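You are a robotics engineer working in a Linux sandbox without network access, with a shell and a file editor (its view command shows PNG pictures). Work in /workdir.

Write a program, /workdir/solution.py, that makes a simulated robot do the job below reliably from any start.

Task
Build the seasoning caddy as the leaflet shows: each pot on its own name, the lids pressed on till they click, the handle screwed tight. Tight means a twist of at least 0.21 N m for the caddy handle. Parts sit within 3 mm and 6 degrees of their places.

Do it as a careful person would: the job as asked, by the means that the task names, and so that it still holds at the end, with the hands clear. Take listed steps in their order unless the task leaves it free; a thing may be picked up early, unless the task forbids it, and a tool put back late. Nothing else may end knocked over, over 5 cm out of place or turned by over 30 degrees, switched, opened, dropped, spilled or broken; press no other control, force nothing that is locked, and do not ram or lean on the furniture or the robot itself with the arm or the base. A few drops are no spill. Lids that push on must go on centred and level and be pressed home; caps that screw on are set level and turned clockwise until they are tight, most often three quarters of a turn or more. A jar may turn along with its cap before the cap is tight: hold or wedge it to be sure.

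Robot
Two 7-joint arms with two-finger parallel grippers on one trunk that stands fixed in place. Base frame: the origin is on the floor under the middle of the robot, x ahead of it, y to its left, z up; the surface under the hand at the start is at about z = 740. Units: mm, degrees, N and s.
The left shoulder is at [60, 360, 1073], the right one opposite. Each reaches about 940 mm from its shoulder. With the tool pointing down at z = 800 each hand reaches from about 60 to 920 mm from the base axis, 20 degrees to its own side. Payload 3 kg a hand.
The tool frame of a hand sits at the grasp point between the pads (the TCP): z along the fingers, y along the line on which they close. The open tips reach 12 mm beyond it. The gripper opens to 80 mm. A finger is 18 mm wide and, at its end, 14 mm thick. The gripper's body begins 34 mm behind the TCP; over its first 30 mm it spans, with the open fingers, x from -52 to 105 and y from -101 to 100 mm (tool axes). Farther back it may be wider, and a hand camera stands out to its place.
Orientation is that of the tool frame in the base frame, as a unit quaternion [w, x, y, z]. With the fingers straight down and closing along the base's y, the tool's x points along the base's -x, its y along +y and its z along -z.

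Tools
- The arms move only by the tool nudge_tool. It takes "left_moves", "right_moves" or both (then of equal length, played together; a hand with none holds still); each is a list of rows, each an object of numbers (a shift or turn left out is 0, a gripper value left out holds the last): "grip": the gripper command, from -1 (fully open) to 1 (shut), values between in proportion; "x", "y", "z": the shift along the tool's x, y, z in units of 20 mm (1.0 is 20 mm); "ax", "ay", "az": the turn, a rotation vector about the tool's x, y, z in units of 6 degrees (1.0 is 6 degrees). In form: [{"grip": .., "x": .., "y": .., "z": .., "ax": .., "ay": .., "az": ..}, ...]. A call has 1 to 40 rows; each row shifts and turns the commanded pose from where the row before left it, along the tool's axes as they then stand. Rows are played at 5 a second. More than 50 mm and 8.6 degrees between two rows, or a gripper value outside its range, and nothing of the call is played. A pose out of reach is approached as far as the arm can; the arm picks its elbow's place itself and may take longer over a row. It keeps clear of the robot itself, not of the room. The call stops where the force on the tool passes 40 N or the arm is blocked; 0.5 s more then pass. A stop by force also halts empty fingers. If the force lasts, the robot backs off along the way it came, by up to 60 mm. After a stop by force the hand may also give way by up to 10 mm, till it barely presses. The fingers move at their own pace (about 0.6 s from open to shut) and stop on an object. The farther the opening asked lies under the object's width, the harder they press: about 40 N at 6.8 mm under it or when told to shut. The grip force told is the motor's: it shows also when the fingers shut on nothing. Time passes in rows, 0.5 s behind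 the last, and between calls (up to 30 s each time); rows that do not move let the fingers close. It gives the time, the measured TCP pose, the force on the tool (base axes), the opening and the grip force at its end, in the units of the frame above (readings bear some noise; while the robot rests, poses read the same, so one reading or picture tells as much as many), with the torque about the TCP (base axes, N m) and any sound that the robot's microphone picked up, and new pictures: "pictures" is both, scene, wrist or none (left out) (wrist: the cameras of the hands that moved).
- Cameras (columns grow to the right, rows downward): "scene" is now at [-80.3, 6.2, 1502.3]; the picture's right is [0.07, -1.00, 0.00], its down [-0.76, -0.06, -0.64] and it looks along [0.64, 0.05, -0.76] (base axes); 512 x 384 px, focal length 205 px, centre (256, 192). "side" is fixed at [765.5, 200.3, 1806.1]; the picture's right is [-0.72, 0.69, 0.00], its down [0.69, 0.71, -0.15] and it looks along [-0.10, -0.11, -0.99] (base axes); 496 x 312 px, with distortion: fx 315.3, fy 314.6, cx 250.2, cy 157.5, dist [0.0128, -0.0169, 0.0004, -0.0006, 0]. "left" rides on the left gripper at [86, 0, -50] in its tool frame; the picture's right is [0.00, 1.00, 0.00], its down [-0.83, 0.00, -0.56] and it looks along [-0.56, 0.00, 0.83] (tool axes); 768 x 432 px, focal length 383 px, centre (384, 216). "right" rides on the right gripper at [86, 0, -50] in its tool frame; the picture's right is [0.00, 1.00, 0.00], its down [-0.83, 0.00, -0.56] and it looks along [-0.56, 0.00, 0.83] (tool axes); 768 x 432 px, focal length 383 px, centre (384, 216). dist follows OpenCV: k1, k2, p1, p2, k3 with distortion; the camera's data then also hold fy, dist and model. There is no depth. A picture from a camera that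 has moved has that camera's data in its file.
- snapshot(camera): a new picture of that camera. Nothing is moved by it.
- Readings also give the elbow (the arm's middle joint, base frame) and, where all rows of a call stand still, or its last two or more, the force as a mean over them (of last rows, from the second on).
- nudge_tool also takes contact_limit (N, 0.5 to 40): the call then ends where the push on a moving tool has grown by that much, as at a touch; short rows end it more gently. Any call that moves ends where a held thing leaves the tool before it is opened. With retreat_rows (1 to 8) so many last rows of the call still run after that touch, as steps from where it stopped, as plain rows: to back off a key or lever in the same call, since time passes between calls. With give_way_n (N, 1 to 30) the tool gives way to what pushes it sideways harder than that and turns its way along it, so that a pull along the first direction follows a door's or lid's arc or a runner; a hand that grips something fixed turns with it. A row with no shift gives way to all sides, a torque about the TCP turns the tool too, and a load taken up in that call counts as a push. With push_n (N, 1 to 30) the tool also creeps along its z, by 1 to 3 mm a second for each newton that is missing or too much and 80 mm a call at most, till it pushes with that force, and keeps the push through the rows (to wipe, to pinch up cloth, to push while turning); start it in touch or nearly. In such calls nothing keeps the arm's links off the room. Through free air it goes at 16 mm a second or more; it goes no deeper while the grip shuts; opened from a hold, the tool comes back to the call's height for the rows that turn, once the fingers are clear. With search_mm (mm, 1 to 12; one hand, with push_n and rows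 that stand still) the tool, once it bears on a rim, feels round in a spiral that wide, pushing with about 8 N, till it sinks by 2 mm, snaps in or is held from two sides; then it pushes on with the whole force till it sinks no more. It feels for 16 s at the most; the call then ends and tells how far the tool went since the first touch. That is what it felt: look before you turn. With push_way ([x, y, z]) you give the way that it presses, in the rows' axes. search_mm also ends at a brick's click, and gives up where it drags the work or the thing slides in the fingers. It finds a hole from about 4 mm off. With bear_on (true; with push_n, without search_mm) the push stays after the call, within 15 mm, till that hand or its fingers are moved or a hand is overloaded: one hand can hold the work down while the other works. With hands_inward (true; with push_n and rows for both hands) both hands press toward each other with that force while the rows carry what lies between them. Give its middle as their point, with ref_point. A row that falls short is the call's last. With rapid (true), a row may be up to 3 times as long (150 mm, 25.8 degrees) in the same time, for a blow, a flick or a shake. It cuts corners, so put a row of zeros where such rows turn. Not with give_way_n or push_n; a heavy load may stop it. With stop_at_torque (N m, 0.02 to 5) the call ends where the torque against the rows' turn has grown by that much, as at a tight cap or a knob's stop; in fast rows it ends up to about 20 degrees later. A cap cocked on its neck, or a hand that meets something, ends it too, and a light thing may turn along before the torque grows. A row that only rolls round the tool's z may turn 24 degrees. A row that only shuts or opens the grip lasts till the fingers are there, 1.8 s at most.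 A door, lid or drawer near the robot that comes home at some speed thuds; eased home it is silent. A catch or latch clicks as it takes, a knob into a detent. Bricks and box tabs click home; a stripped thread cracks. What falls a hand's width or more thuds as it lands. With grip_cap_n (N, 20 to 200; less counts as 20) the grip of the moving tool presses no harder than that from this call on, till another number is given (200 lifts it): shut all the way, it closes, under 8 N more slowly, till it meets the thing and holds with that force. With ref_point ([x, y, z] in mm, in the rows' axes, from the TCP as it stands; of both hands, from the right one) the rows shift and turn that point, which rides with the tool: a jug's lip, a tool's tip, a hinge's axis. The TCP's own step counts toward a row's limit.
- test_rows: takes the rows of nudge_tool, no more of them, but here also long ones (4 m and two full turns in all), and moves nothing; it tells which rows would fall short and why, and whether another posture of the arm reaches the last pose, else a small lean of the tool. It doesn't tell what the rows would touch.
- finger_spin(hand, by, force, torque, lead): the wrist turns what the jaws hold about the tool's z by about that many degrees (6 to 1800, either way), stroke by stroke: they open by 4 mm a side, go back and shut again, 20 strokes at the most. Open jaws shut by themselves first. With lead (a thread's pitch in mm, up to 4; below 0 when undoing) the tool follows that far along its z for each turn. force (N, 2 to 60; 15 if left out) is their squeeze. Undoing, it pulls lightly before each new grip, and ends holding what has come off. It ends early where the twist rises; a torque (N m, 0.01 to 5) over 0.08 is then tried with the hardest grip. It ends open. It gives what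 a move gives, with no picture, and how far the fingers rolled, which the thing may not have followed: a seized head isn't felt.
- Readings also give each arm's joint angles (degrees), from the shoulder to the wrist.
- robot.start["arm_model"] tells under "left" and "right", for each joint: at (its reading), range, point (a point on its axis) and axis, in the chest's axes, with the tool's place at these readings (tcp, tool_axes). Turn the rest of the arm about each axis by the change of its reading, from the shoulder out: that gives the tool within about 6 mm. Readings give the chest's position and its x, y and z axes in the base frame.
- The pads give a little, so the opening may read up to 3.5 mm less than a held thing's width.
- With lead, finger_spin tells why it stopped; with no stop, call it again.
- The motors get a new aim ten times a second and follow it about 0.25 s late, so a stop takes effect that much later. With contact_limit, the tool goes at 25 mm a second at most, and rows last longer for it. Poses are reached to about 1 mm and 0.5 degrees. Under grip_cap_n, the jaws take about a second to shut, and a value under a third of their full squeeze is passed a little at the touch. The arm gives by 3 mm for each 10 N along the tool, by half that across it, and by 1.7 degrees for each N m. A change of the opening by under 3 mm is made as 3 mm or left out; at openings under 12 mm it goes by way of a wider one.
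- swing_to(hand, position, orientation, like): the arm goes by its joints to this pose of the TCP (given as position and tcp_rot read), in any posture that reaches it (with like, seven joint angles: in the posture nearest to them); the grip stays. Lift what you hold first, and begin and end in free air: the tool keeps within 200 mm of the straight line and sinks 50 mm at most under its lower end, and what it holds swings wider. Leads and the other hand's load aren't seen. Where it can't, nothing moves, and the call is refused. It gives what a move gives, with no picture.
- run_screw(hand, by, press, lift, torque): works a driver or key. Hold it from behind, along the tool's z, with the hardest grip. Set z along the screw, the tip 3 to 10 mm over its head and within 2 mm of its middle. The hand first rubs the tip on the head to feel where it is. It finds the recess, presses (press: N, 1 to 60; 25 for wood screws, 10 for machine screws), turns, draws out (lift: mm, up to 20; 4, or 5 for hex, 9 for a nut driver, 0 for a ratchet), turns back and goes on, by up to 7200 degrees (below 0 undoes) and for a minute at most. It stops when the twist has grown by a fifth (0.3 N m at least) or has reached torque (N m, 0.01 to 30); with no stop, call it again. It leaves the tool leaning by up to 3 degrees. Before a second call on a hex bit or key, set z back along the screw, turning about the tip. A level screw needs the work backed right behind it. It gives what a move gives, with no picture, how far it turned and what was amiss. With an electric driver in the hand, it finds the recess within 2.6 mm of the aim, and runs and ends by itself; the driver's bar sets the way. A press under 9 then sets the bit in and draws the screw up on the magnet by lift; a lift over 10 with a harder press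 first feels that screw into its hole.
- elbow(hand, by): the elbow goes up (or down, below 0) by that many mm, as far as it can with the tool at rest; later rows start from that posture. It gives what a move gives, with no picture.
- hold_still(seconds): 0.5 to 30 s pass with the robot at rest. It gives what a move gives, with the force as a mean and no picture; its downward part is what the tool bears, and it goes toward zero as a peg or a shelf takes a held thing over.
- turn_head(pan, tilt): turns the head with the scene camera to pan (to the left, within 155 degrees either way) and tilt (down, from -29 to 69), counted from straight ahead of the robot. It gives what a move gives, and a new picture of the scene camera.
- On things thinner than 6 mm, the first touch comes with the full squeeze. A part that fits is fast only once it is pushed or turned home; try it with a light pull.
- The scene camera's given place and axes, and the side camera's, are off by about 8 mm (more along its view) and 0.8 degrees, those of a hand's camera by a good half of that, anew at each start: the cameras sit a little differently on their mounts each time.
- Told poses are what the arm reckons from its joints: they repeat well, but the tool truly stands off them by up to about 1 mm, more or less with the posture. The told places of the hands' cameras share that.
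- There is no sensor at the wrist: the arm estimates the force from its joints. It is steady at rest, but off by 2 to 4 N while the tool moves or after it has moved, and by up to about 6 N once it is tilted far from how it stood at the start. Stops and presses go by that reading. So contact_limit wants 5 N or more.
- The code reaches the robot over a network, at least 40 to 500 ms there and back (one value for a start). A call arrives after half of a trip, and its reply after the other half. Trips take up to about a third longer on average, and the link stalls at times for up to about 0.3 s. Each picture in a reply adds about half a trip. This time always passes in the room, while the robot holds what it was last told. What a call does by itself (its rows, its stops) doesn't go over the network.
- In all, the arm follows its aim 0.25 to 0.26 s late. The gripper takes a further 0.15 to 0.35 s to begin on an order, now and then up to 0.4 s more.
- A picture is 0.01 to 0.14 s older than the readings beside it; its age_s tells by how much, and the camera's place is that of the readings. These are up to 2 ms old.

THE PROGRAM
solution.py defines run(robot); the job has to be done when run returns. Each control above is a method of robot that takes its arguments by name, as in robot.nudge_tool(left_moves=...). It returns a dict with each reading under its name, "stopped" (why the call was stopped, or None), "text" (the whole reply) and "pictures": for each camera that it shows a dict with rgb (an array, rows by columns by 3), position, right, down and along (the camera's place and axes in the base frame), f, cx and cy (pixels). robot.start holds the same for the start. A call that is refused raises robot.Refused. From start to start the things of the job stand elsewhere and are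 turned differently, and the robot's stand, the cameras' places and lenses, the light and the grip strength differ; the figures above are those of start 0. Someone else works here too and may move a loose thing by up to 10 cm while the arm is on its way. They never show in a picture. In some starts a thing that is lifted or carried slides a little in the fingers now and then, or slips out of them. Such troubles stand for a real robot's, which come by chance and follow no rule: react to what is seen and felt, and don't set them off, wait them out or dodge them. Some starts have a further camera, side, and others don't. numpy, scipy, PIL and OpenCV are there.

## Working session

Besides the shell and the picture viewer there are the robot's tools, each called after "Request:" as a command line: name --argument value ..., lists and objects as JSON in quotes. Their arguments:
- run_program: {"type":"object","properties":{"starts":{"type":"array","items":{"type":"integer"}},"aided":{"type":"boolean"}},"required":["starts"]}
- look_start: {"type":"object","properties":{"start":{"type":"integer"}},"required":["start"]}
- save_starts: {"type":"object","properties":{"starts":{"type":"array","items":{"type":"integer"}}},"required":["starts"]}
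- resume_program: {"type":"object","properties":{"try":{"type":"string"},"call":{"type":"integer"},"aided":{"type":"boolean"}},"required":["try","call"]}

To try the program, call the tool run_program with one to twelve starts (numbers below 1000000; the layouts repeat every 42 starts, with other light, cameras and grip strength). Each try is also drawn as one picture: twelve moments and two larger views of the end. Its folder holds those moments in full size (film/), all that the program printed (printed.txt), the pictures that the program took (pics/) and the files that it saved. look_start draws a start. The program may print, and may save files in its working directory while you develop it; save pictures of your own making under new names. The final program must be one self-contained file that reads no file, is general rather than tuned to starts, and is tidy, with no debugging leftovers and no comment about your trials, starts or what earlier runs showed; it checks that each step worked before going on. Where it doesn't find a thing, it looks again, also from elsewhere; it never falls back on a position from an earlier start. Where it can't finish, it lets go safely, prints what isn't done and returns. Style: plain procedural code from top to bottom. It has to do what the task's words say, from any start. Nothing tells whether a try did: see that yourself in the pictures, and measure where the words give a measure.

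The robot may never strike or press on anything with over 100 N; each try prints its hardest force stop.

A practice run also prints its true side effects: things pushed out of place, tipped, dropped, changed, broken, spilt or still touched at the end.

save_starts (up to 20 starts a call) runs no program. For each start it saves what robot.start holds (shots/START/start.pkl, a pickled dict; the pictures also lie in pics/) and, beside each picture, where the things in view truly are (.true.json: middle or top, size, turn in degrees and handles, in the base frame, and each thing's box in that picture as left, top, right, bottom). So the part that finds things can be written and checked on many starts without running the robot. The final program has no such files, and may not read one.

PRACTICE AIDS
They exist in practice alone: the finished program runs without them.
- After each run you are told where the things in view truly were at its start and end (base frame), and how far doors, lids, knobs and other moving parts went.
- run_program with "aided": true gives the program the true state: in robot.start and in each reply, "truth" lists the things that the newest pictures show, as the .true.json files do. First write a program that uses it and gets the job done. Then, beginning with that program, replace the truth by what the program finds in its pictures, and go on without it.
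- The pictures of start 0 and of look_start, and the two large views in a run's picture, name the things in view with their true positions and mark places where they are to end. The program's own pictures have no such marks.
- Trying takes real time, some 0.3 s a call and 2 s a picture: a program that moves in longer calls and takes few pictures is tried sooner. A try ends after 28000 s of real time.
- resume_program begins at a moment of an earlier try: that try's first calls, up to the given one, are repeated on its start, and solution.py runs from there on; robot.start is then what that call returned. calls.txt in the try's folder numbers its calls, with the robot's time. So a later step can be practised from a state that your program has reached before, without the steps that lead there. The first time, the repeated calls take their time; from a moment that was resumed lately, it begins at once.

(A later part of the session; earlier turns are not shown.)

View /workdir/dev/m.png

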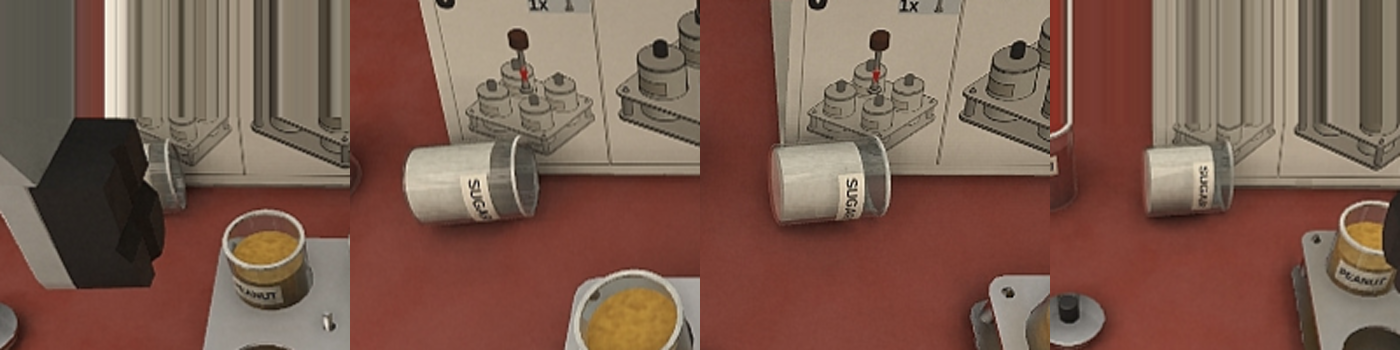

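```bash
cd /workdir; wc -l dev/p*.py; ls runs | tail -20
```

```text
  340 dev/p1_vision.py
  174 dev/p2_find.py
  313 dev/p3_motion.py
  531 dev/p4_steps.py
   10 dev/plan.py
 1368 total
021_start2
021_start23
021_start36
021_start7
022_start13
022_start5
023_start0
023_start15
023_start20
023_start23
023_start29
023_start9
024_start0
025_start0
026_start0
027_start15
028_start0
028_start15
028_start20
028_start9
```

```bash
cd /workdir; cat dev/p1_vision.py
```

```text
"""Build the seasoning caddy: well plate, four pots, four lids, handle.

Lengths are in mm and angles in degrees. A pose is a 4x4 matrix; the frame of a
part has its origin in the middle of its underside and z along its axis.
"""
from collections import namedtuple
from itertools import product

import cv2
import numpy as np
from scipy.ndimage import gaussian_filter, map_coordinates
from scipy.optimize import least_squares
from scipy.spatial.transform import Rotation

TABLE = 740.0
SIDE = {"left": 1, "right": -1}
OTHER = {"left": "right", "right": "left"}
QUARTERS = [(1, 1), (-1, 1), (-1, -1), (1, -1)]
POTS = ["herb pot", "peanut pot", "chilli pot", "sugar pot"]  # in the order of QUARTERS
LIDS = ["lid 1", "lid 2", "lid 3", "lid 4"]
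STEPS = [["plate"], POTS, LIDS, ["handle"]]
PARTS = sum(STEPS, [])
WELL_OFFSET, WELL_RADIUS, PIN_OFFSET = 42.0, 27.75, 73.0

# Where the parts belong, in the frame of the base.
SEATS = {"plate": (0, 0, 36), "handle": (0, 0, 39),
         **{name: (i * WELL_OFFSET, j * WELL_OFFSET, z) for names, z in ((POTS, 7), (LIDS, 70))
            for name, (i, j) in zip(names, QUARTERS)}}

# Log colour ratios (red/green, green/blue), counted from those of the table.
COLOURS = {"table": (0, 0), "grey": (-0.61, -0.12), "green": (-0.95, 0.56),
           "yellow": (-0.37, 0.6), "red": (0.35, 0.07), "wood": (-0.17, 0.28)}
FILLING = dict(zip(POTS, ["green", "yellow", "red", "grey"]))

# Rounded boxes: x, y, bottom, top, half length, half width, corner radius.
SOLIDS = {
    "base": [(0, 0, 0, 6.5, 84, 84, 10), (0, 0, 0, 36, 7.5, 7.5, 7.5), (0, 0, 0, 52, 3, 3, 3)]
    + [(i * PIN_OFFSET, j * PIN_OFFSET, 0, 43, 5.3, 5.3, 5.3) for i, j in QUARTERS],
    "plate": [(0, 0, 0, 3, 84, 84, 10)],
    "pot": [(0, 0, 0, 70, 27, 27, 27)],
    "lid": [(0, 0, 0, 12, 27, 27, 27), (0, 0, 0, 28, 7.5, 7.5, 7.5)],
    "handle": [(0, 0, 0, 2, 12, 12, 12), (0, 0, 0, 115, 5, 5, 5), (0, 0, 92, 112, 16, 16, 16)],
    "leaflet": [(70, 0, -100, 300, 70, 214, 0)],
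    "wall": [(0, 0, 0, 2000, 2000, 100, 0)],
    "palm": [(0, 0, -110, -34, 22, 102, 8), (-37, 0, -110, -58, 15, 35, 4),
             (85, 0, -85, -36, 20, 48, 6), (45, 0, -95, -55, 25, 25, 4),
             (0, 0, -260, -110, 58, 58, 58)],
}

# Where a part can be gripped, how wide it is there, and the opening to come in with.
Grip = namedtuple("Grip", "height width opening")
GRIPS = {"plate": [Grip(3, 64.5, 80)], "pot": [Grip(58, 54, 78)], "lid": [Grip(25, 15, 38)],
         "handle": [Grip(103, 31, 48), Grip(60, 10, 30), Grip(40, 10, 30)]}

# A part in the hand, with its pose in the tool frame.
Held = namedtuple("Held", "name pose width")

# A planned carry. The spins turn the hand about the part's axis, the pitch leans it.
Way = namedtuple("Way", "cost hand grip pitch pick_spin target drop_spin")

arms = {}  # per hand: commanded pose, camera correction, latest readings, what it holds
things = {}  # pose of each thing that has been found
done = set()  # names of the parts that are in their places
fast = set()  # names of the lids that have clicked, and of the handle once it is tight
missed = []  # tool poses at which a grasp has failed
seen = {}  # the latest survey
link = {}  # the robot, its latest readings and the clicks it has heard


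# ---------------------------------------------------------------- geometry

def pose(position=(0, 0, 0), yaw=0.0, pitch=0.0, roll=0.0):
    """Pose turned by yaw about z; a positive pitch tips its z axis back from its x axis."""
    result = np.eye(4)
    result[:3, :3] = Rotation.from_euler("ZYX", [yaw, -pitch, roll], degrees=True).as_matrix()
    result[:3, 3] = position
    return result


def tool_pose(position, yaw=0.0, pitch=0.0, roll=0.0):
    """Fingers down, camera behind them as seen along yaw; pitch leans the fingers ahead."""
    return pose(position, yaw, pitch, roll) @ np.diag([-1.0, 1, -1, 1])


def small_step(values):
    """Pose made of a shift and a rotation vector."""
    result = np.eye(4)
    result[:3, :3] = Rotation.from_rotvec(values[3:], degrees=True).as_matrix()
    result[:3, 3] = values[:3]
    return result


def step_between(first, second):
    """Shift and rotation vector from one pose to another, along the axes of the first."""
    step = np.linalg.inv(first) @ second
    return np.r_[step[:3, 3], Rotation.from_matrix(step[:3, :3]).as_rotvec(degrees=True)]


def shifted(frame, x=0.0, y=0.0, z=0.0):
    return pose((x, y, z)) @ frame


def transform(frame, points):
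    return points @ frame[:3, :3].T + frame[:3, 3]


def unit(vectors):
    return vectors / (np.linalg.norm(vectors, axis=-1, keepdims=True) + 1e-9)


def heading(vector):
    return np.degrees(np.arctan2(vector[1], vector[0]))


def tilt(frame):
    return np.degrees(np.arccos(np.clip(frame[2, 2], -1, 1)))


def lean(tool_frame):
    return 180 - tilt(tool_frame)


def lying(frame):
    return 50 < tilt(frame) < 130


def kind(name):
    return next(key for key in SOLIDS if key in name)


def finger_solids(gap):
    return [(0, side * (gap / 2 + thick / 2), bottom, top, half, thick / 2, 2)
            for side in (1, -1)
            for bottom, top, half, thick in ((0, 12, 9, 16), (-12, 0, 10, 22), (-34, -12, 11, 28))]


def solid_distance(points, solids):
    """Signed distance from points to the nearest of some rounded boxes."""
    nearest = np.full(points.shape[:-1], np.inf)
    for x, y, bottom, top, length, width, radius in solids:
        dx = abs(points[..., 0] - x) - length + radius
        dy = abs(points[..., 1] - y) - width + radius
        flat = np.hypot(dx.clip(0), dy.clip(0)) + np.maximum(dx, dy).clip(None, 0) - radius
        dz = abs(points[..., 2] - (top + bottom) / 2) - (top - bottom) / 2
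        gap = np.hypot(flat.clip(0), dz.clip(0)) + np.maximum(flat, dz).clip(None, 0)
        nearest = np.minimum(nearest, gap)
    return nearest


def distance(points, scene):
    """Signed distance from points to the nearest of some things, given as {name: pose}."""
    nearest = np.full(points.shape[:-1], np.inf)
    for name, frame in scene.items():
        local = transform(np.linalg.inv(frame), points)
        gap = solid_distance(local, SOLIDS[kind(name)])
        if name == "plate":
            from_well = np.linalg.norm(abs(local[..., :2]) - WELL_OFFSET, axis=-1)
            gap = np.maximum(gap, WELL_RADIUS - from_well)
        nearest = np.minimum(nearest, gap)
    return nearest


def skin(solids):
    """Points on the surface of some rounded boxes."""
    points = []
    for solid in solids:
        x, y, bottom, top, length, width, radius = solid
        spans = (-length, length), (-width, width), (bottom, top)
        axes = [np.linspace(low, high, int((high - low) / 13) + 2) for low, high in spans]
        grid = np.stack(np.meshgrid(*axes), -1).reshape(-1, 3)
        inner = np.array([length, width]) - radius
        core = grid[:, :2].clip(-inner, inner)
        beyond = grid[:, :2] - core
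        reach = np.linalg.norm(beyond, axis=1, keepdims=True).clip(None, radius)
        grid[:, :2] = core + unit(beyond) * reach + (x, y)
        points.append(grid[solid_distance(grid, [solid]) > -1])
    return np.vstack(points)


# ---------------------------------------------------------------- pictures

def make_view(hand, picture, tool, gap):
    """A hand camera's picture with its pose, colour classes and edge channels."""
    rgb = picture["rgb"].astype(np.float32)
    soft = cv2.GaussianBlur(rgb, (0, 0), 0.8) + 4
    chroma = np.log(soft[..., :2] / soft[..., 1:])
    reddish = chroma[..., 0] > 0.42
    table = arms[hand].setdefault("table colour", np.median(chroma[reddish], axis=0))
    likeness = {name: np.exp(-((chroma - table - centre) ** 2).sum(2) / 0.034)
                for name, centre in COLOURS.items()}
    total = sum(likeness.values()) + 0.02
    colours = {name: (value / total).astype(np.float32) for name, value in likeness.items()}
    level = np.median(soft[..., 0][reddish]) if reddish.any() else 128.0
    colours["black"] = colours["grey"] * (4 - 4.5 * soft[..., 0] / level).clip(0, 1)
    steel = rgb[..., 2] - rgb[..., 0] * np.exp(-table.sum())
    wood = rgb[..., 1] - rgb[..., 2] * np.exp(table[1] + 0.3)
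    camera = np.eye(4)
    axes = np.column_stack([picture["right"], picture["down"], picture["along"]])
    camera[:3, :3] = Rotation.from_matrix(axes).as_matrix()
    camera[:3, 3] = picture["position"]
    channels = np.array([steel, 2 * wood], np.float32) * 100 / level
    lines = cv2.morphologyEx(channels[0], cv2.MORPH_TOPHAT, np.ones((7, 7)))
    colours["line"] = np.tanh(lines / 20)
    return {"hand": hand, "tool": tool, "gap": gap, "told": camera, "f": picture["f"],
            "centre": np.array([picture["cx"], picture["cy"]]) - 0.5, "colours": colours,
            "size": np.array(rgb.shape[1::-1]),
            "slopes": np.array([gaussian_filter(channels, (0, 1, 1), order)
                                for order in ((0, 0, 1), (0, 1, 0))])}


def camera_pose(view):
    return view["told"] @ arms[view["hand"]]["correction"]


def project(view, points):
    local = transform(np.linalg.inv(camera_pose(view)), points)
    return view["f"] * local[..., :2] / local[..., 2:].clip(1) + view["centre"]


# ---------------------------------------------------------------- measuring by edges

def ring(radius, z, centre=(0, 0), sense=1, tube=0.0, end=0, channel=0):
    """Edge samples: point, tangent (material on its left), tube radius, end, channel."""
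    angles = np.linspace(0, 2 * np.pi, int(np.clip(2.5 * radius, 10, 64)), endpoint=False)
    return [(centre[0] + radius * np.cos(a), centre[1] + radius * np.sin(a), z,
             -sense * np.sin(a), sense * np.cos(a), 0, tube, end, channel) for a in angles]


def square(half, z):
    return [(half * i - t * j, half * j + t * i, z, -j, i, 0, 0, 0, 0)
            for i, j in ((1, 0), (0, 1), (-1, 0), (0, -1)) for t in np.linspace(-62, 62, 32)]


def shaft(radius, bottom, top, channel=0):
    return [(0, 0, z, 0, 0, sense, radius, 0, channel)
            for sense in (1, -1) for z in np.arange(bottom, top, 2.0)]


def rounded_end(radius, z, tube, end, channel=0):
    return [row for sense in (1, -1)
            for row in ring(radius - tube, z - end * tube, (0, 0), sense, tube, end, channel)]


def holes(radius, z, offset, quarters=QUARTERS):
    return [row for i, j in quarters for row in ring(radius, z, (i * offset, j * offset), -1)]


RIM = ring(25.6, 68.9, tube=1.5) + ring(25.6, 68.9, sense=-1, tube=1.5)
KNOB = shaft(15.8, 94, 111, 1) + rounded_end(15.8, 116, 5, 1, 1)
EDGES = {
    "base": holes(26.2, 7, WELL_OFFSET, QUARTERS[:3]) + square(83.3, 7),
    "plate": holes(WELL_RADIUS, 3, WELL_OFFSET) + holes(3.3, 3, PIN_OFFSET) + square(84, 3),
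    "pot": RIM,
    "lid": ring(26.65, 9.4),
    "handle": ring(12, 2) + KNOB + rounded_end(15.8, 91.5, 2, -1, 1),
    "lying handle": shaft(4.2, 22, 84) + KNOB + rounded_end(12, 0, 1.5, -1),
    "lying pot": RIM,
}


def outline(name, frame, view, scene):
    """The part's edges that this view shows: points, outward directions (part frame), channels."""
    edges = np.array(EDGES[("lying " if lying(frame) else "") + kind(name)], float)
    eye = camera_pose(view)[:3, 3]
    rays = transform(np.linalg.inv(frame), eye) - edges[:, :3]
    outward = unit(np.cross(edges[:, 3:6], rays))
    points = edges[:, :3] + outward * edges[:, 6:7]
    on_hull = ((outward[:, :2] * edges[:, :2]).sum(1) > 0) & (outward[:, 2] * edges[:, 7] > 0)
    pixels = project(view, transform(frame, points))
    keep = ((edges[:, 7] == 0) | on_hull) & ((pixels > 6) & (pixels < view["size"] - 7)).all(1)
    if name in POTS:
        keep &= points @ frame[2, :3] > 0  # of a lying pot's rim, only the upper half is clear
    points, outward, channels = points[keep], outward[keep], edges[keep, 8].astype(int)
    start = transform(frame, points + 1.5 * outward)
    sight = start[:, None] + np.linspace(0.015, 0.9, 90)[:, None] * (eye - start)[:, None]
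    blockers = {other: place for other, place in scene.items()
                if other != name and kind(other) not in ("wall", "leaflet")}
    if kind(name) in ("base", "handle"):
        blockers[name] = frame
    in_tool = transform(np.linalg.inv(view["tool"]), sight)
    free = np.minimum(distance(sight, blockers),
                      solid_distance(in_tool, finger_solids(view["gap"]))).min(1) > 0
    return points[free], outward[free], channels[free]


def edge_strength(slopes, channels, pixels, normals):
    """How steeply the picture falls along the normals at pixels of shape (edges, places, 2)."""
    where = [np.broadcast_to(channels[:, None], pixels.shape[:2]), pixels[..., 1], pixels[..., 0]]
    return -sum(map_coordinates(slope, where, order=1) * normals[:, axis, None]
                for axis, slope in enumerate(slopes))


def match_edges(name, frame, view, scene, window, search):
    """Pair outline points with edges of the picture, after a shift of up to search mm."""
    points, outward, channels = outline(name, frame, view, scene)
    pixels = project(view, transform(frame, points))
    across = project(view, transform(frame, points + outward)) - pixels
    normals = unit(across)
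    if search and len(points):
        steps = np.linspace(-search, search, 31) * np.median(np.linalg.norm(across, axis=1))
        shifts = np.stack(np.meshgrid(steps, steps), -1).reshape(-1, 2)
        blurred = gaussian_filter(view["slopes"], (0, 0, 2, 2))
        votes = edge_strength(blurred, channels, pixels[:, None] + shifts, normals)
        pixels = pixels + shifts[np.tanh(votes / 2).sum(0).argmax()]
    offsets = np.arange(-window, window + 0.1, 0.25)
    probes = pixels[:, None] + offsets[:, None] * normals[:, None]
    strength = edge_strength(view["slopes"], channels, probes, normals).clip(0)
    peak = (strength * np.exp(-(offsets / window) ** 2)).argmax(1)
    hump = strength ** 4 * (abs(offsets - offsets[peak, None]) < 1.6)
    found = pixels + normals * (hump @ offsets / (hump.sum(1) + 1e-9))[:, None]
    return points, found, normals, np.tanh(strength[np.arange(len(peak)), peak] / 3)


def measure(name, guess, views, scene, spread, search=8.0):
    """Fit a part's outline to views. spread: how far its shifts and turns may be off.

    Gives the pose and the share of the visible outline that lies on edges of the pictures.
    """
    pivot = pose((0, 0, 0 if name == "base" else GRIPS[kind(name)][0].height))

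    def placed(trial):
        return guess @ pivot @ small_step(trial) @ np.linalg.inv(pivot)

    def misses(trial):
        frame = placed(trial)
        return np.concatenate([((project(view, transform(frame, points)) - found) * normals).sum(1)
                               for view, (points, found, normals, _) in zip(views, matches)])

    def residuals(trial):
        softened = np.arcsinh(misses(trial) * 8 / window)
        return np.r_[weight * softened * np.sqrt(40 / len(weight)), trial / spread]

    values = np.zeros(6)
    for window, shift in ((8, search), (5, 0), (3, 0), (3, 0)):
        matches = [match_edges(name, placed(values), view, scene, window, shift) for view in views]
        weight = np.concatenate([match[3] for match in matches])
        if len(weight) < 20:
            return guess, 0.0
        values = least_squares(residuals, values, method="lm", max_nfev=150).x
    return placed(values), np.mean((abs(misses(values)) < 1.5) & (weight > 0.4))
```

```bash
cd /workdir; cat dev/p2_find.py
```

```text
# ---------------------------------------------------------------- finding things

CELL = 2.5
MAP = np.stack(np.meshgrid(np.arange(240, 1100, CELL), np.arange(-800, 800, CELL), indexing="ij"), -1)


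def layer(colour, z):
    """Map of how much a colour shows at a height over the table, as a mean over the survey."""
    if z not in seen["pixels"]:
        points = np.dstack([MAP, np.full(MAP.shape[:2], TABLE + z)])
        seen["pixels"][z] = [project(view, points).astype(np.float32) for view in seen["views"]]
    if (colour, z) not in seen["layers"]:
        total, count = 0.0, 1e-3
        for view, pixels in zip(seen["views"], seen["pixels"][z]):
            share = pixels / view["size"]
            shown = ((share > 0) & (share < 0.997)).all(2) & (
                (share[..., 1] < 0.75) | (abs(share[..., 0] - 0.5) < 0.13))
            value = cv2.remap(view["colours"][colour], pixels, None, cv2.INTER_LINEAR)
            total, count = total + value * shown, count + shown
        seen["layers"][colour, z] = (total / count).astype(np.float32)
    return seen["layers"][colour, z]


def patch(inner, outer, x=0.0, y=0.0):
    grid = np.stack(np.meshgrid(*[np.arange(-outer, outer + 0.1, 1.25)] * 2), -1).reshape(-1, 2)
    radius = np.linalg.norm(grid, axis=1)
    return grid[(radius >= inner) & (radius <= outer)] + (x, y)


def strip(x_from, x_to, y_from, y_to):
    grid = np.meshgrid(np.arange(x_from, x_to + 0.1, 1.25), np.arange(y_from, y_to + 0.1, 1.25))
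    return np.stack(grid, -1).reshape(-1, 2)


def clear_of(taken, room):
    """Mask of the map's cells on the table that keep some room from things."""
    on_table = cv2.blur(layer("table", 3) + layer("red", 3), (121, 121)) > 0.25
    free = distance(np.dstack([MAP, np.full(MAP.shape[:2], TABLE + 3)]), taken) > room
    return on_table & free & (MAP[..., 0] < 1040)


def around(frame, radius):
    return np.linalg.norm(MAP - frame[:2, 3], axis=2) < radius


def best_match(pattern, yaws, allowed=True):
    """Score and place of a pattern of (colour, height, points, share expected there).

    A share below zero asks for any other colour.
    """
    best = (-1.0, None)
    for yaw in yaws:
        parts = []
        for colour, z, points, share in pattern:
            cells = np.rint(points @ pose(yaw=yaw)[:2, :2].T / CELL).astype(int)
            half = abs(cells).max()
            kernel = np.zeros((2 * half + 1,) * 2, np.float32)
            np.add.at(kernel, tuple((cells + half).T), 1 / len(cells))
            mean = cv2.filter2D(layer(colour, z), -1, kernel, borderType=cv2.BORDER_CONSTANT)
            parts.append(np.minimum(mean / share if share > 0 else (1 - mean) / -share, 1.15))
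        score = (np.min(parts, axis=0) + np.mean(parts, axis=0)) / 2 * allowed
        cell = np.unravel_index(score.argmax(), score.shape)
        if score[cell] > best[0]:
            best = (score[cell], pose((*MAP[cell], TABLE), yaw))
    return best


def sheet():
    points = strip(-81, 81, -81, 81)
    return points[np.linalg.norm(abs(points) - WELL_OFFSET, axis=1) > 30]


def mark(name, x=0.0, y=0.0, z=0.0):
    """The piece of a pattern by which an upright part shows from above."""
    colour, height, points = {"plate": ("grey", 3, sheet()), "lid": ("black", 22, patch(0, 5)),
                              "pot": (FILLING.get(name), 53, patch(0, 13)),
                              "handle": ("wood", 104, patch(0, 12))}[kind(name)]
    return colour, round(z) + height, points + (x, y), 0.9


def find_base():
    discs = [(FILLING[pot], 7, patch(17, 25, i * WELL_OFFSET, j * WELL_OFFSET), 0.8)
             for pot, (i, j) in zip(POTS, QUARTERS)]
    cross = np.vstack([strip(-80, 80, -12, 12), strip(-12, 12, -80, 80)])
    return best_match(discs + [("grey", 7, cross, 1)], range(0, 360, 6))


def find_plate(taken):
    wells = np.vstack([patch(0, 26, i * WELL_OFFSET, j * WELL_OFFSET) for i, j in QUARTERS])
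    border = strip(-94, 94, -94, 94)
    border = border[abs(border).max(1) > 87]
    matches = []
    for z in (3, 12, 17):
        score, frame = best_match([("grey", z, sheet(), 1), ("grey", z, wells, -1),
                                   ("grey", z, border, -1)], range(0, 90, 5), clear_of(taken, 40))
        matches.append((score, shifted(frame, z=z - 3)))
    return max(matches, key=lambda match: match[0])


def find_standing_pot(name, taken):
    return best_match([("grey", 69, patch(24.5, 26.5), 0.8), ("grey", 69, patch(30, 34), -0.9),
                       mark(name)], [0], clear_of(taken, 15))


def find_lying_pot(name, taken):
    """By the bright arc of its rim; the red filling is too like the table to show its far end."""
    def arc(x, offsets):
        return np.array([[x, side * y] for y in offsets for side in (1, -1)])

    far_end = (FILLING[name], 42, strip(-62, -42, -14, 14), 0.6)
    if FILLING[name] == "red":
        far_end = ("line", 52, arc(-68, (1, 4, 7, 10)), 0.25)
    score, frame = best_match([("line", 52, arc(0, (1, 4, 7, 10)), 0.65),
                               ("line", 47, arc(0, (13, 15, 17, 19)), 0.6),
                               ("line", 39, arc(0, (21, 23, 24)), 0.45), far_end,
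                               ("line", 52, strip(6, 10, -10, 10), -0.95)],
                              range(0, 360, 6), clear_of(taken, -10))
    return score, frame @ pose((-69, 0, 27), pitch=-90)


def find_lid(taken):
    return best_match([("grey", 9, patch(12, 25), 1), ("grey", 9, patch(30, 35), -1),
                       mark("lid")], [0], clear_of(taken, 15))


def find_lying_handle(taken):
    beside = np.vstack([strip(-80, -20, 10, 15), strip(-80, -20, -15, -10)])
    score, frame = best_match([("wood", 16, strip(-13, 13, -13, 13), 0.85),
                               ("grey", 16, strip(-95, -18, -3, 3), 0.8), ("grey", 16, beside, -1),
                               ("wood", 16, patch(25, 30), -0.9)],
                              range(0, 360, 5), clear_of(taken, 0))
    return score, frame @ pose((-102, 0, 12), pitch=-87.7)


def find_leaflet():
    sides = np.vstack([strip(-2, 6, 217, 225), strip(-2, 6, -225, -217)])
    score, frame = best_match([("grey", 3, strip(4, 16, -200, 200), 1), ("grey", 3, sides, -1),
                               ("grey", 3, strip(-14, -4, -200, 200), -1)], range(-12, 13, 2))
    return score, frame @ pose(pitch=-27)


def find_walls():
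    """Whatever lies beyond the table's left and right edges counts as a wall."""
    on_table = (layer("table", 3) + layer("red", 3))[(MAP[:, 0, 0] > 520) & (MAP[:, 0, 0] < 850)]
    across = MAP[0, on_table.mean(0) > 0.6, 1]
    if len(across):
        things["left wall"] = pose((0, across.max() + 100, 0))
        things["right wall"] = pose((0, across.min() - 100, 0))


def find_standing_handle(taken):
    return best_match([("wood", 110, patch(0, 14), 0.7), ("wood", 98, patch(0, 14), 0.8),
                       ("wood", 104, patch(30, 36), -0.9), ("grey", 3, patch(8, 11), 0.5)],
                      [0], clear_of(taken, 10))


def find_caddy(former):
    """The base with the plate and whatever else is in place, near where it was."""
    pattern = [mark("plate", z=36)]
    for pot, lid in zip(POTS, LIDS):
        top = lid if lid in done else pot
        discs = (FILLING[pot], 7, patch(0, 25, *SEATS[pot][:2]), 0.3)
        pattern.append(mark(top, *SEATS[top]) if top in done else discs)
    return best_match(pattern, heading(former[:2, 0]) + np.arange(-40, 41, 4), around(former, 130))


def find_in_seat(name, place):
    """A part in, or loosely on, a seat of the caddy."""
    z = place[2, 3] - TABLE
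    score, frame = best_match([mark(name, z=z)], [heading(place[:2, 0])],
                              around(place, 35 if name in LIDS else 3))
    return score, shifted(frame, z=z)
```

```bash
cd /workdir; cat dev/p3_motion.py
```

```text
# ---------------------------------------------------------------- moving

PALM = skin(SOLIDS["palm"])
SWING_HEIGHT = 990.0


def command(control, **arguments):
    reply = getattr(link["robot"], control)(**arguments)
    link["readings"] = reply
    heard = str(reply.get("heard", ""))
    link["clicks"] += "snap" in heard or "click" in heard
    return reply


def reading(hand, name):
    return link["readings"][f"{hand}_{name}"]


def tool(hand):
    w, x, y, z = reading(hand, "tcp_rot")
    frame = pose(reading(hand, "position"))
    frame[:3, :3] = Rotation.from_quat([x, y, z, w]).as_matrix()
    return frame


def from_shoulder(hand, frame):
    """From the arm's shoulder to where the tool's axis meets the wrist."""
    return frame[:3, 3] - 207 * frame[:3, 2] - (60, 360 * SIDE[hand], 1073)


def posture(hand, frame):
    """Joint angles for a tool pose with the elbow straight up, and the distance from shoulder
    to wrist, which is 719 for the straight arm."""
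    line, along = from_shoulder(hand, frame), frame[:3, 2]
    forearm = line
    for _ in range(5):
        offset = unit(forearm - (forearm @ along) * along)
        wrist = line - 88 * offset
        reach = np.linalg.norm(wrist)
        slope = np.arccos(np.clip((reach ** 2 + 47600) / (786 * reach), -1, 1)) + 0.21
        across = unit(np.cross((0, 0, 1), wrist))
        forearm = np.cos(slope) * unit(wrist) + np.sin(slope) * np.cross(across, unit(wrist))
    upper = wrist - 384 * forearm + 82.5 * np.cross(across, forearm)
    shoulder = heading((upper[2], upper @ np.cross(across, (0, 0, 1)))) - 14.6
    descent = heading((forearm @ np.cross(across, (0, 0, 1)), -forearm[2]))
    roll = heading((along @ np.cross(across, forearm), along @ across))
    twist = heading((-offset @ frame[:3, 0], -offset @ frame[:3, 1])) * SIDE[hand]
    return np.array([-heading(wrist) * SIDE[hand], shoulder, 0, descent + 90 - shoulder,
                     -roll * SIDE[hand], np.degrees(np.arccos(forearm @ along)),
                     (twist + 225) % 360 - 225]), reach


def coordinates(hand, frame):
    """x, y, z, yaw, pitch, roll of a tool pose, the yaw counted within the wrist's range."""
    upright = Rotation.from_matrix(frame[:3, :3] @ np.diag([-1.0, 1, -1]))
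    yaw, pitch, roll = upright.as_euler("ZYX", degrees=True)
    middle = heading(from_shoulder(hand, frame)) - 45 * SIDE[hand]
    return np.r_[frame[:3, 3], (yaw - middle + 180) % 360 - 180 + middle, -pitch, roll]


def path(hand, start, goal, stride, turn):
    """Tool poses from start to goal, at most stride mm and turn degrees apart."""
    first, last = coordinates(hand, start), coordinates(hand, goal)
    change = last - first
    count = int(max(np.linalg.norm(change[:3]) / stride, np.linalg.norm(change[3:]) / turn)) + 1
    return [tool_pose(place[:3], *place[3:]) for place in np.linspace(first, last, count + 1)]


def rows_along(poses):
    steps = [step_between(*pair) / (20, 20, 20, 6, 6, 6) for pair in zip(poses, poses[1:])]
    return [dict(zip(("x", "y", "z", "ax", "ay", "az"), step.tolist())) for step in steps]


def move(hand, goal, stride=35.0, turn=7.5, **limits):
    """Take the tool straight to a pose. Gives the reason if it was stopped on the way."""
    arm = arms[hand]
    rows = rows_along(path(hand, arm["aim"], goal, stride, turn))
    for first in range(0, len(rows), 40):
        stopped = command("nudge_tool", **{hand + "_moves": rows[first:first + 40]}, **limits)["stopped"]
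        if stopped:
            arm["aim"] = tool(hand)
            return stopped
    miss = step_between(goal, tool(hand))
    arm["aim"] = goal @ small_step(miss * (0.4 if np.linalg.norm(miss[:3]) < 2 else 1))
    return None


def move_exactly(hand, goal):
    for _ in range(3):
        move(hand, goal, 20)
        miss = step_between(goal, tool(hand))
        if np.linalg.norm(miss[:3]) < 0.35 and np.linalg.norm(miss[3:]) < 0.15:
            break


def rise(hand, by, stride=15.0):
    move(hand, shifted(arms[hand]["aim"], z=by), stride)


def set_fingers(hand, opening, **limits):
    command("nudge_tool", **{hand + "_moves": [{"grip": 1 - opening / 40}]}, **limits)


def swing(hand, goal):
    """Turn the tool in free air by the joints, into the posture with the elbow up."""
    x, y, z, w = Rotation.from_matrix(goal[:3, :3]).as_quat()
    try:
        stopped = command("swing_to", hand=hand, position=goal[:3, 3].tolist(),
                          orientation=[w, x, y, z], like=posture(hand, goal)[0].tolist())["stopped"]
    except link["robot"].Refused as refusal:
        stopped = str(refusal)
    arms[hand]["aim"] = tool(hand)
    return stopped


def elbow_astray(hand):
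    elbow = np.subtract(reading(hand, "elbow")[:2], (60, 360 * SIDE[hand]))
    x, y = unit(from_shoulder(hand, tool(hand))[:2])
    return abs(elbow @ (-y, x)) > 55


def hand_points(opening, held=None):
    """Surface points of the hand, and of a part that it holds, in the tool frame."""
    points = [PALM, skin(finger_solids(opening))]
    if held:
        points.append(transform(held.pose, skin(SOLIDS[kind(held.name)])))
    return np.vstack(points)


def others(*names):
    return {name: frame for name, frame in things.items() if name not in names}


def at_height(frame, z):
    return shifted(frame, z=z - frame[2, 3])


def pass_over(hand, goal):
    """Go up, across and down to a pose, just high enough to clear everything."""
    arm = arms[hand]
    points = hand_points(reading(hand, "finger_gap"), arm["held"])
    scene = others("left wall", "right wall", arm["held"] and arm["held"].name)
    start = arm["aim"]
    swept = np.vstack([transform(at_height(frame, 0), points)
                       for frame in path(hand, start, goal, 25, 12)])
    height = max(start[2, 3], goal[2, 3], TABLE + 80 - swept[:, 2].min())
    while height < 1120 and distance(swept + (0, 0, height), scene).min() < 9:
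        height += 5
    for waypoint in (at_height(start, height), at_height(goal, height), goal):
        if abs(step_between(arm["aim"], waypoint)).max() > 1.5:
            if move(hand, waypoint, 25 if arm["held"] else 40):
                return False
    return True


def go_to(hand, goal):
    """Reach a pose. Steep leans are begun and ended by the joints, or the elbow would stray."""
    start = arms[hand]["aim"]
    if lean(start) > 40 or (elbow_astray(hand) and not arms[hand]["held"]):
        high = at_height(start, max(start[2, 3], SWING_HEIGHT))
        upright = tool_pose(high[:3, 3], heading(from_shoulder(hand, high)))
        if move(hand, high, 25) or swing(hand, upright if lean(start) > 40 else high):
            return False
    if lean(goal) > 40:
        high = at_height(goal, SWING_HEIGHT)
        level = shifted(arms[hand]["aim"], *(high[:3, 3] - arms[hand]["aim"][:3, 3]))
        if not pass_over(hand, level) or swing(hand, high):
            return False
    return pass_over(hand, goal)


def park(hand):
    if not arms[hand]["parked"]:
        arms[hand]["parked"] = go_to(hand, tool_pose((400, 400 * SIDE[hand], 1075), 0, -10))


def travel(hand, goal):
    """Go to a pose with the other arm out of the way. False if something stopped the arm."""
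    park(OTHER[hand])
    arms[hand]["parked"] = False
    return go_to(hand, goal)


def look(hand):
    picture = link["robot"].snapshot(camera=hand)["pictures"][hand]
    return make_view(hand, picture, tool(hand), reading(hand, "finger_gap"))


# ---------------------------------------------------------------- planning

# The pitches at which a part is gripped to be fitted, stood up, and moved as it lies.
PITCHES = {"plate": (0, 6, 12, 18), "pot": (0, 10, 20, 30), "lid": (0, 10, 20, 30),
           "handle": (0, 6, 12)}
STAND_UP, LYING = (66, 78), (66, 78, 90, 102, 114)


def grasp(grip, spin, pitch):
    """The tool's pose in the frame of a part that it holds."""
    return tool_pose((0, 0, grip.height), spin, pitch)


def above_table(frame, opening):
    """The tool pose, raised if the finger tips would be under the table's top."""
    tips = np.array([[x, side * (opening / 2 + 12), 12] for x in (-8, 8) for side in (1, -1)])
    return shifted(frame, z=max(0.0, TABLE - transform(frame, tips)[:, 2].min()))


def posture_cost(hand, frame):
    """How awkward a tool pose is for an arm; infinite if it is out of its range."""
    if lean(frame) > 80 or frame[1, 3] * SIDE[hand] < -240:
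        return np.inf
    (*_, roll, bend, twist), reach = posture(hand, frame)
    if lean(frame) < 4 and bend > 2:
        bend = max(bend, 25)  # a nearly straight wrist drives the elbow out only if the tool leans
    if not (240 < reach < 714 and abs(roll) < 115 and 20 < bend < 150 and abs(twist + 45) < 142):
        return np.inf
    return (lean(frame) / 2 + min(lean(frame), 40) ** 2 / 60 + max(0, reach - 670) ** 2 / 60
            + max(0, 40 - bend) ** 2 / 20 + (abs(twist) + abs(roll)) / 30)


def hand_places(hand, name, frame, grip, pitch, opening, scene):
    """The best spins, as (cost, spin), at which the hand has room on a part at a pose."""
    if name == "plate":
        spins = range(45, 360, 90)
    elif lying(frame):
        spins = heading(frame[2, :2]) + np.array([0, 180, 12, 192, -12, 168])
    else:
        spins = range(0, 360, 15)
    poses = {spin: above_table(frame @ grasp(grip, spin, pitch), opening) for spin in spins}
    scene = {other: place for other, place in scene.items() if other != name and (
        kind(other) in ("wall", "leaflet") or np.linalg.norm((place - frame)[:2, 3]) < 380)}
    points, places = hand_points(opening), []
    for cost, spin in sorted((posture_cost(hand, poses[spin]), spin) for spin in spins):
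        if cost == np.inf or sum(place[0] <= cost for place in places) >= 2:
            break
        placed = transform(poses[spin], points)
        palm = placed[:len(PALM)]
        room = min(distance(placed, scene).min(), palm[:, 2].min() - TABLE - 14)
        if room < 1.5 or distance(palm, {name: frame}).min() < 1:
            continue
        rows, columns = np.rint((placed[placed[:, 2] < TABLE + 15, :2] - MAP[0, 0]) / CELL).T
        wood = map_coordinates(layer("wood", 12), [rows, columns], order=0).max(initial=0.45)
        askew = abs(poses[spin][2, 1]) if lying(frame) else 0
        failures = sum(abs(step_between(miss, poses[spin])).max() < 10 for miss in missed)
        places.append((cost + max(0, 12 - room) ** 2 / 4 + 120 * (wood - 0.45) + 60 * askew
                       + 15 * failures, spin))
    return sorted(places)[:2]


def picks(name, pitches, scene):
    """Hand, grip, pitch and the best spins for every way of taking a part where it is."""
    grips = GRIPS[kind(name)][:None if lying(things[name]) else 1]
    signed = {sign * pitch for pitch in pitches for sign in (1, -1)}
    for hand, grip, pitch in product(SIDE, grips, signed):
        places = hand_places(hand, name, things[name], grip, pitch, grip.opening, scene)
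        if places:
            yield hand, grip, pitch, places


def carries(name, targets, pitches):
    """Ways to carry a part to one of some places, cheapest first; the first place is the best."""
    if name == "plate" and things[name][2, 3] < TABLE + 4:
        pitches = [0]  # a plate flat on the table is held by the very tips of upright fingers
    ways = []
    for hand, grip, pitch, places in picks(name, pitches, things):
        for rank, target in enumerate(targets):
            drops = hand_places(hand, name, target, grip, pitch, grip.width + 10, things)
            ways += [Way(rank + start[0] + end[0], hand, grip, pitch, start[1], target, end[1])
                     for start, end in product(places, drops)]
    return sorted(ways, key=lambda way: way.cost)


def free_spots(name, size):
    """Some places on the bare table with this much room around them, the handiest first."""
    bare = (layer("table", 3) + layer("red", 3) > 0.6).astype(np.uint8)
    room = cv2.distanceTransform(bare, cv2.DIST_L2, 5)[::8, ::8].ravel() * CELL
    spots = MAP[::8, ::8].reshape(-1, 2)
    points = np.c_[spots, np.full(len(spots), TABLE + 3)]
    room = np.minimum(room, distance(points, others(name))) - size
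    from_caddy = np.linalg.norm(spots - things["base"][:2, 3], axis=1)
    detour = from_caddy + np.linalg.norm(spots - things[name][:2, 3], axis=1)
    cost = (detour / 4 + abs(spots[:, 0] - 540) / 2 + abs(spots[:, 1]) / 3
            + 2 * (50 - room).clip(0) + 2 * (190 + size - from_caddy).clip(0))
    chosen = []
    for index in np.argsort(cost):
        if room[index] > 10 and all(np.linalg.norm(spots[index] - spot) > 70 for spot in chosen):
            chosen.append(spots[index])
            if len(chosen) == 10:
                break
    return [pose((*spot, TABLE)) for spot in chosen]


def ways_to_lay_down(name):
    """Carries that leave a lying part lying, with its top toward the robot."""
    resting = pose((-58, 0, 12), pitch=-87.7) if name == "handle" else pose((-35, 0, 27), pitch=-90)
    targets = [spot @ pose(yaw=yaw) @ resting for spot in free_spots(name, 75) for yaw in (135, 225)]
    return carries(name, targets, LYING)


def ways_to_pass_on(name):
    """Carries to a place on the table from where a part can go on to its seat."""
    size = {"plate": 120, "pot": 45, "lid": 35, "handle": 35}[kind(name)]
    source, targets = things[name], []
    for spot in free_spots(name, size):
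        things[name] = spot
        if carries(name, [seat(name)], PITCHES[kind(name)]):
            targets.append(spot)
    things[name] = source
    if lying(source):
        return carries(name, targets, STAND_UP) or ways_to_lay_down(name)
    return carries(name, targets, PITCHES[kind(name)])
```

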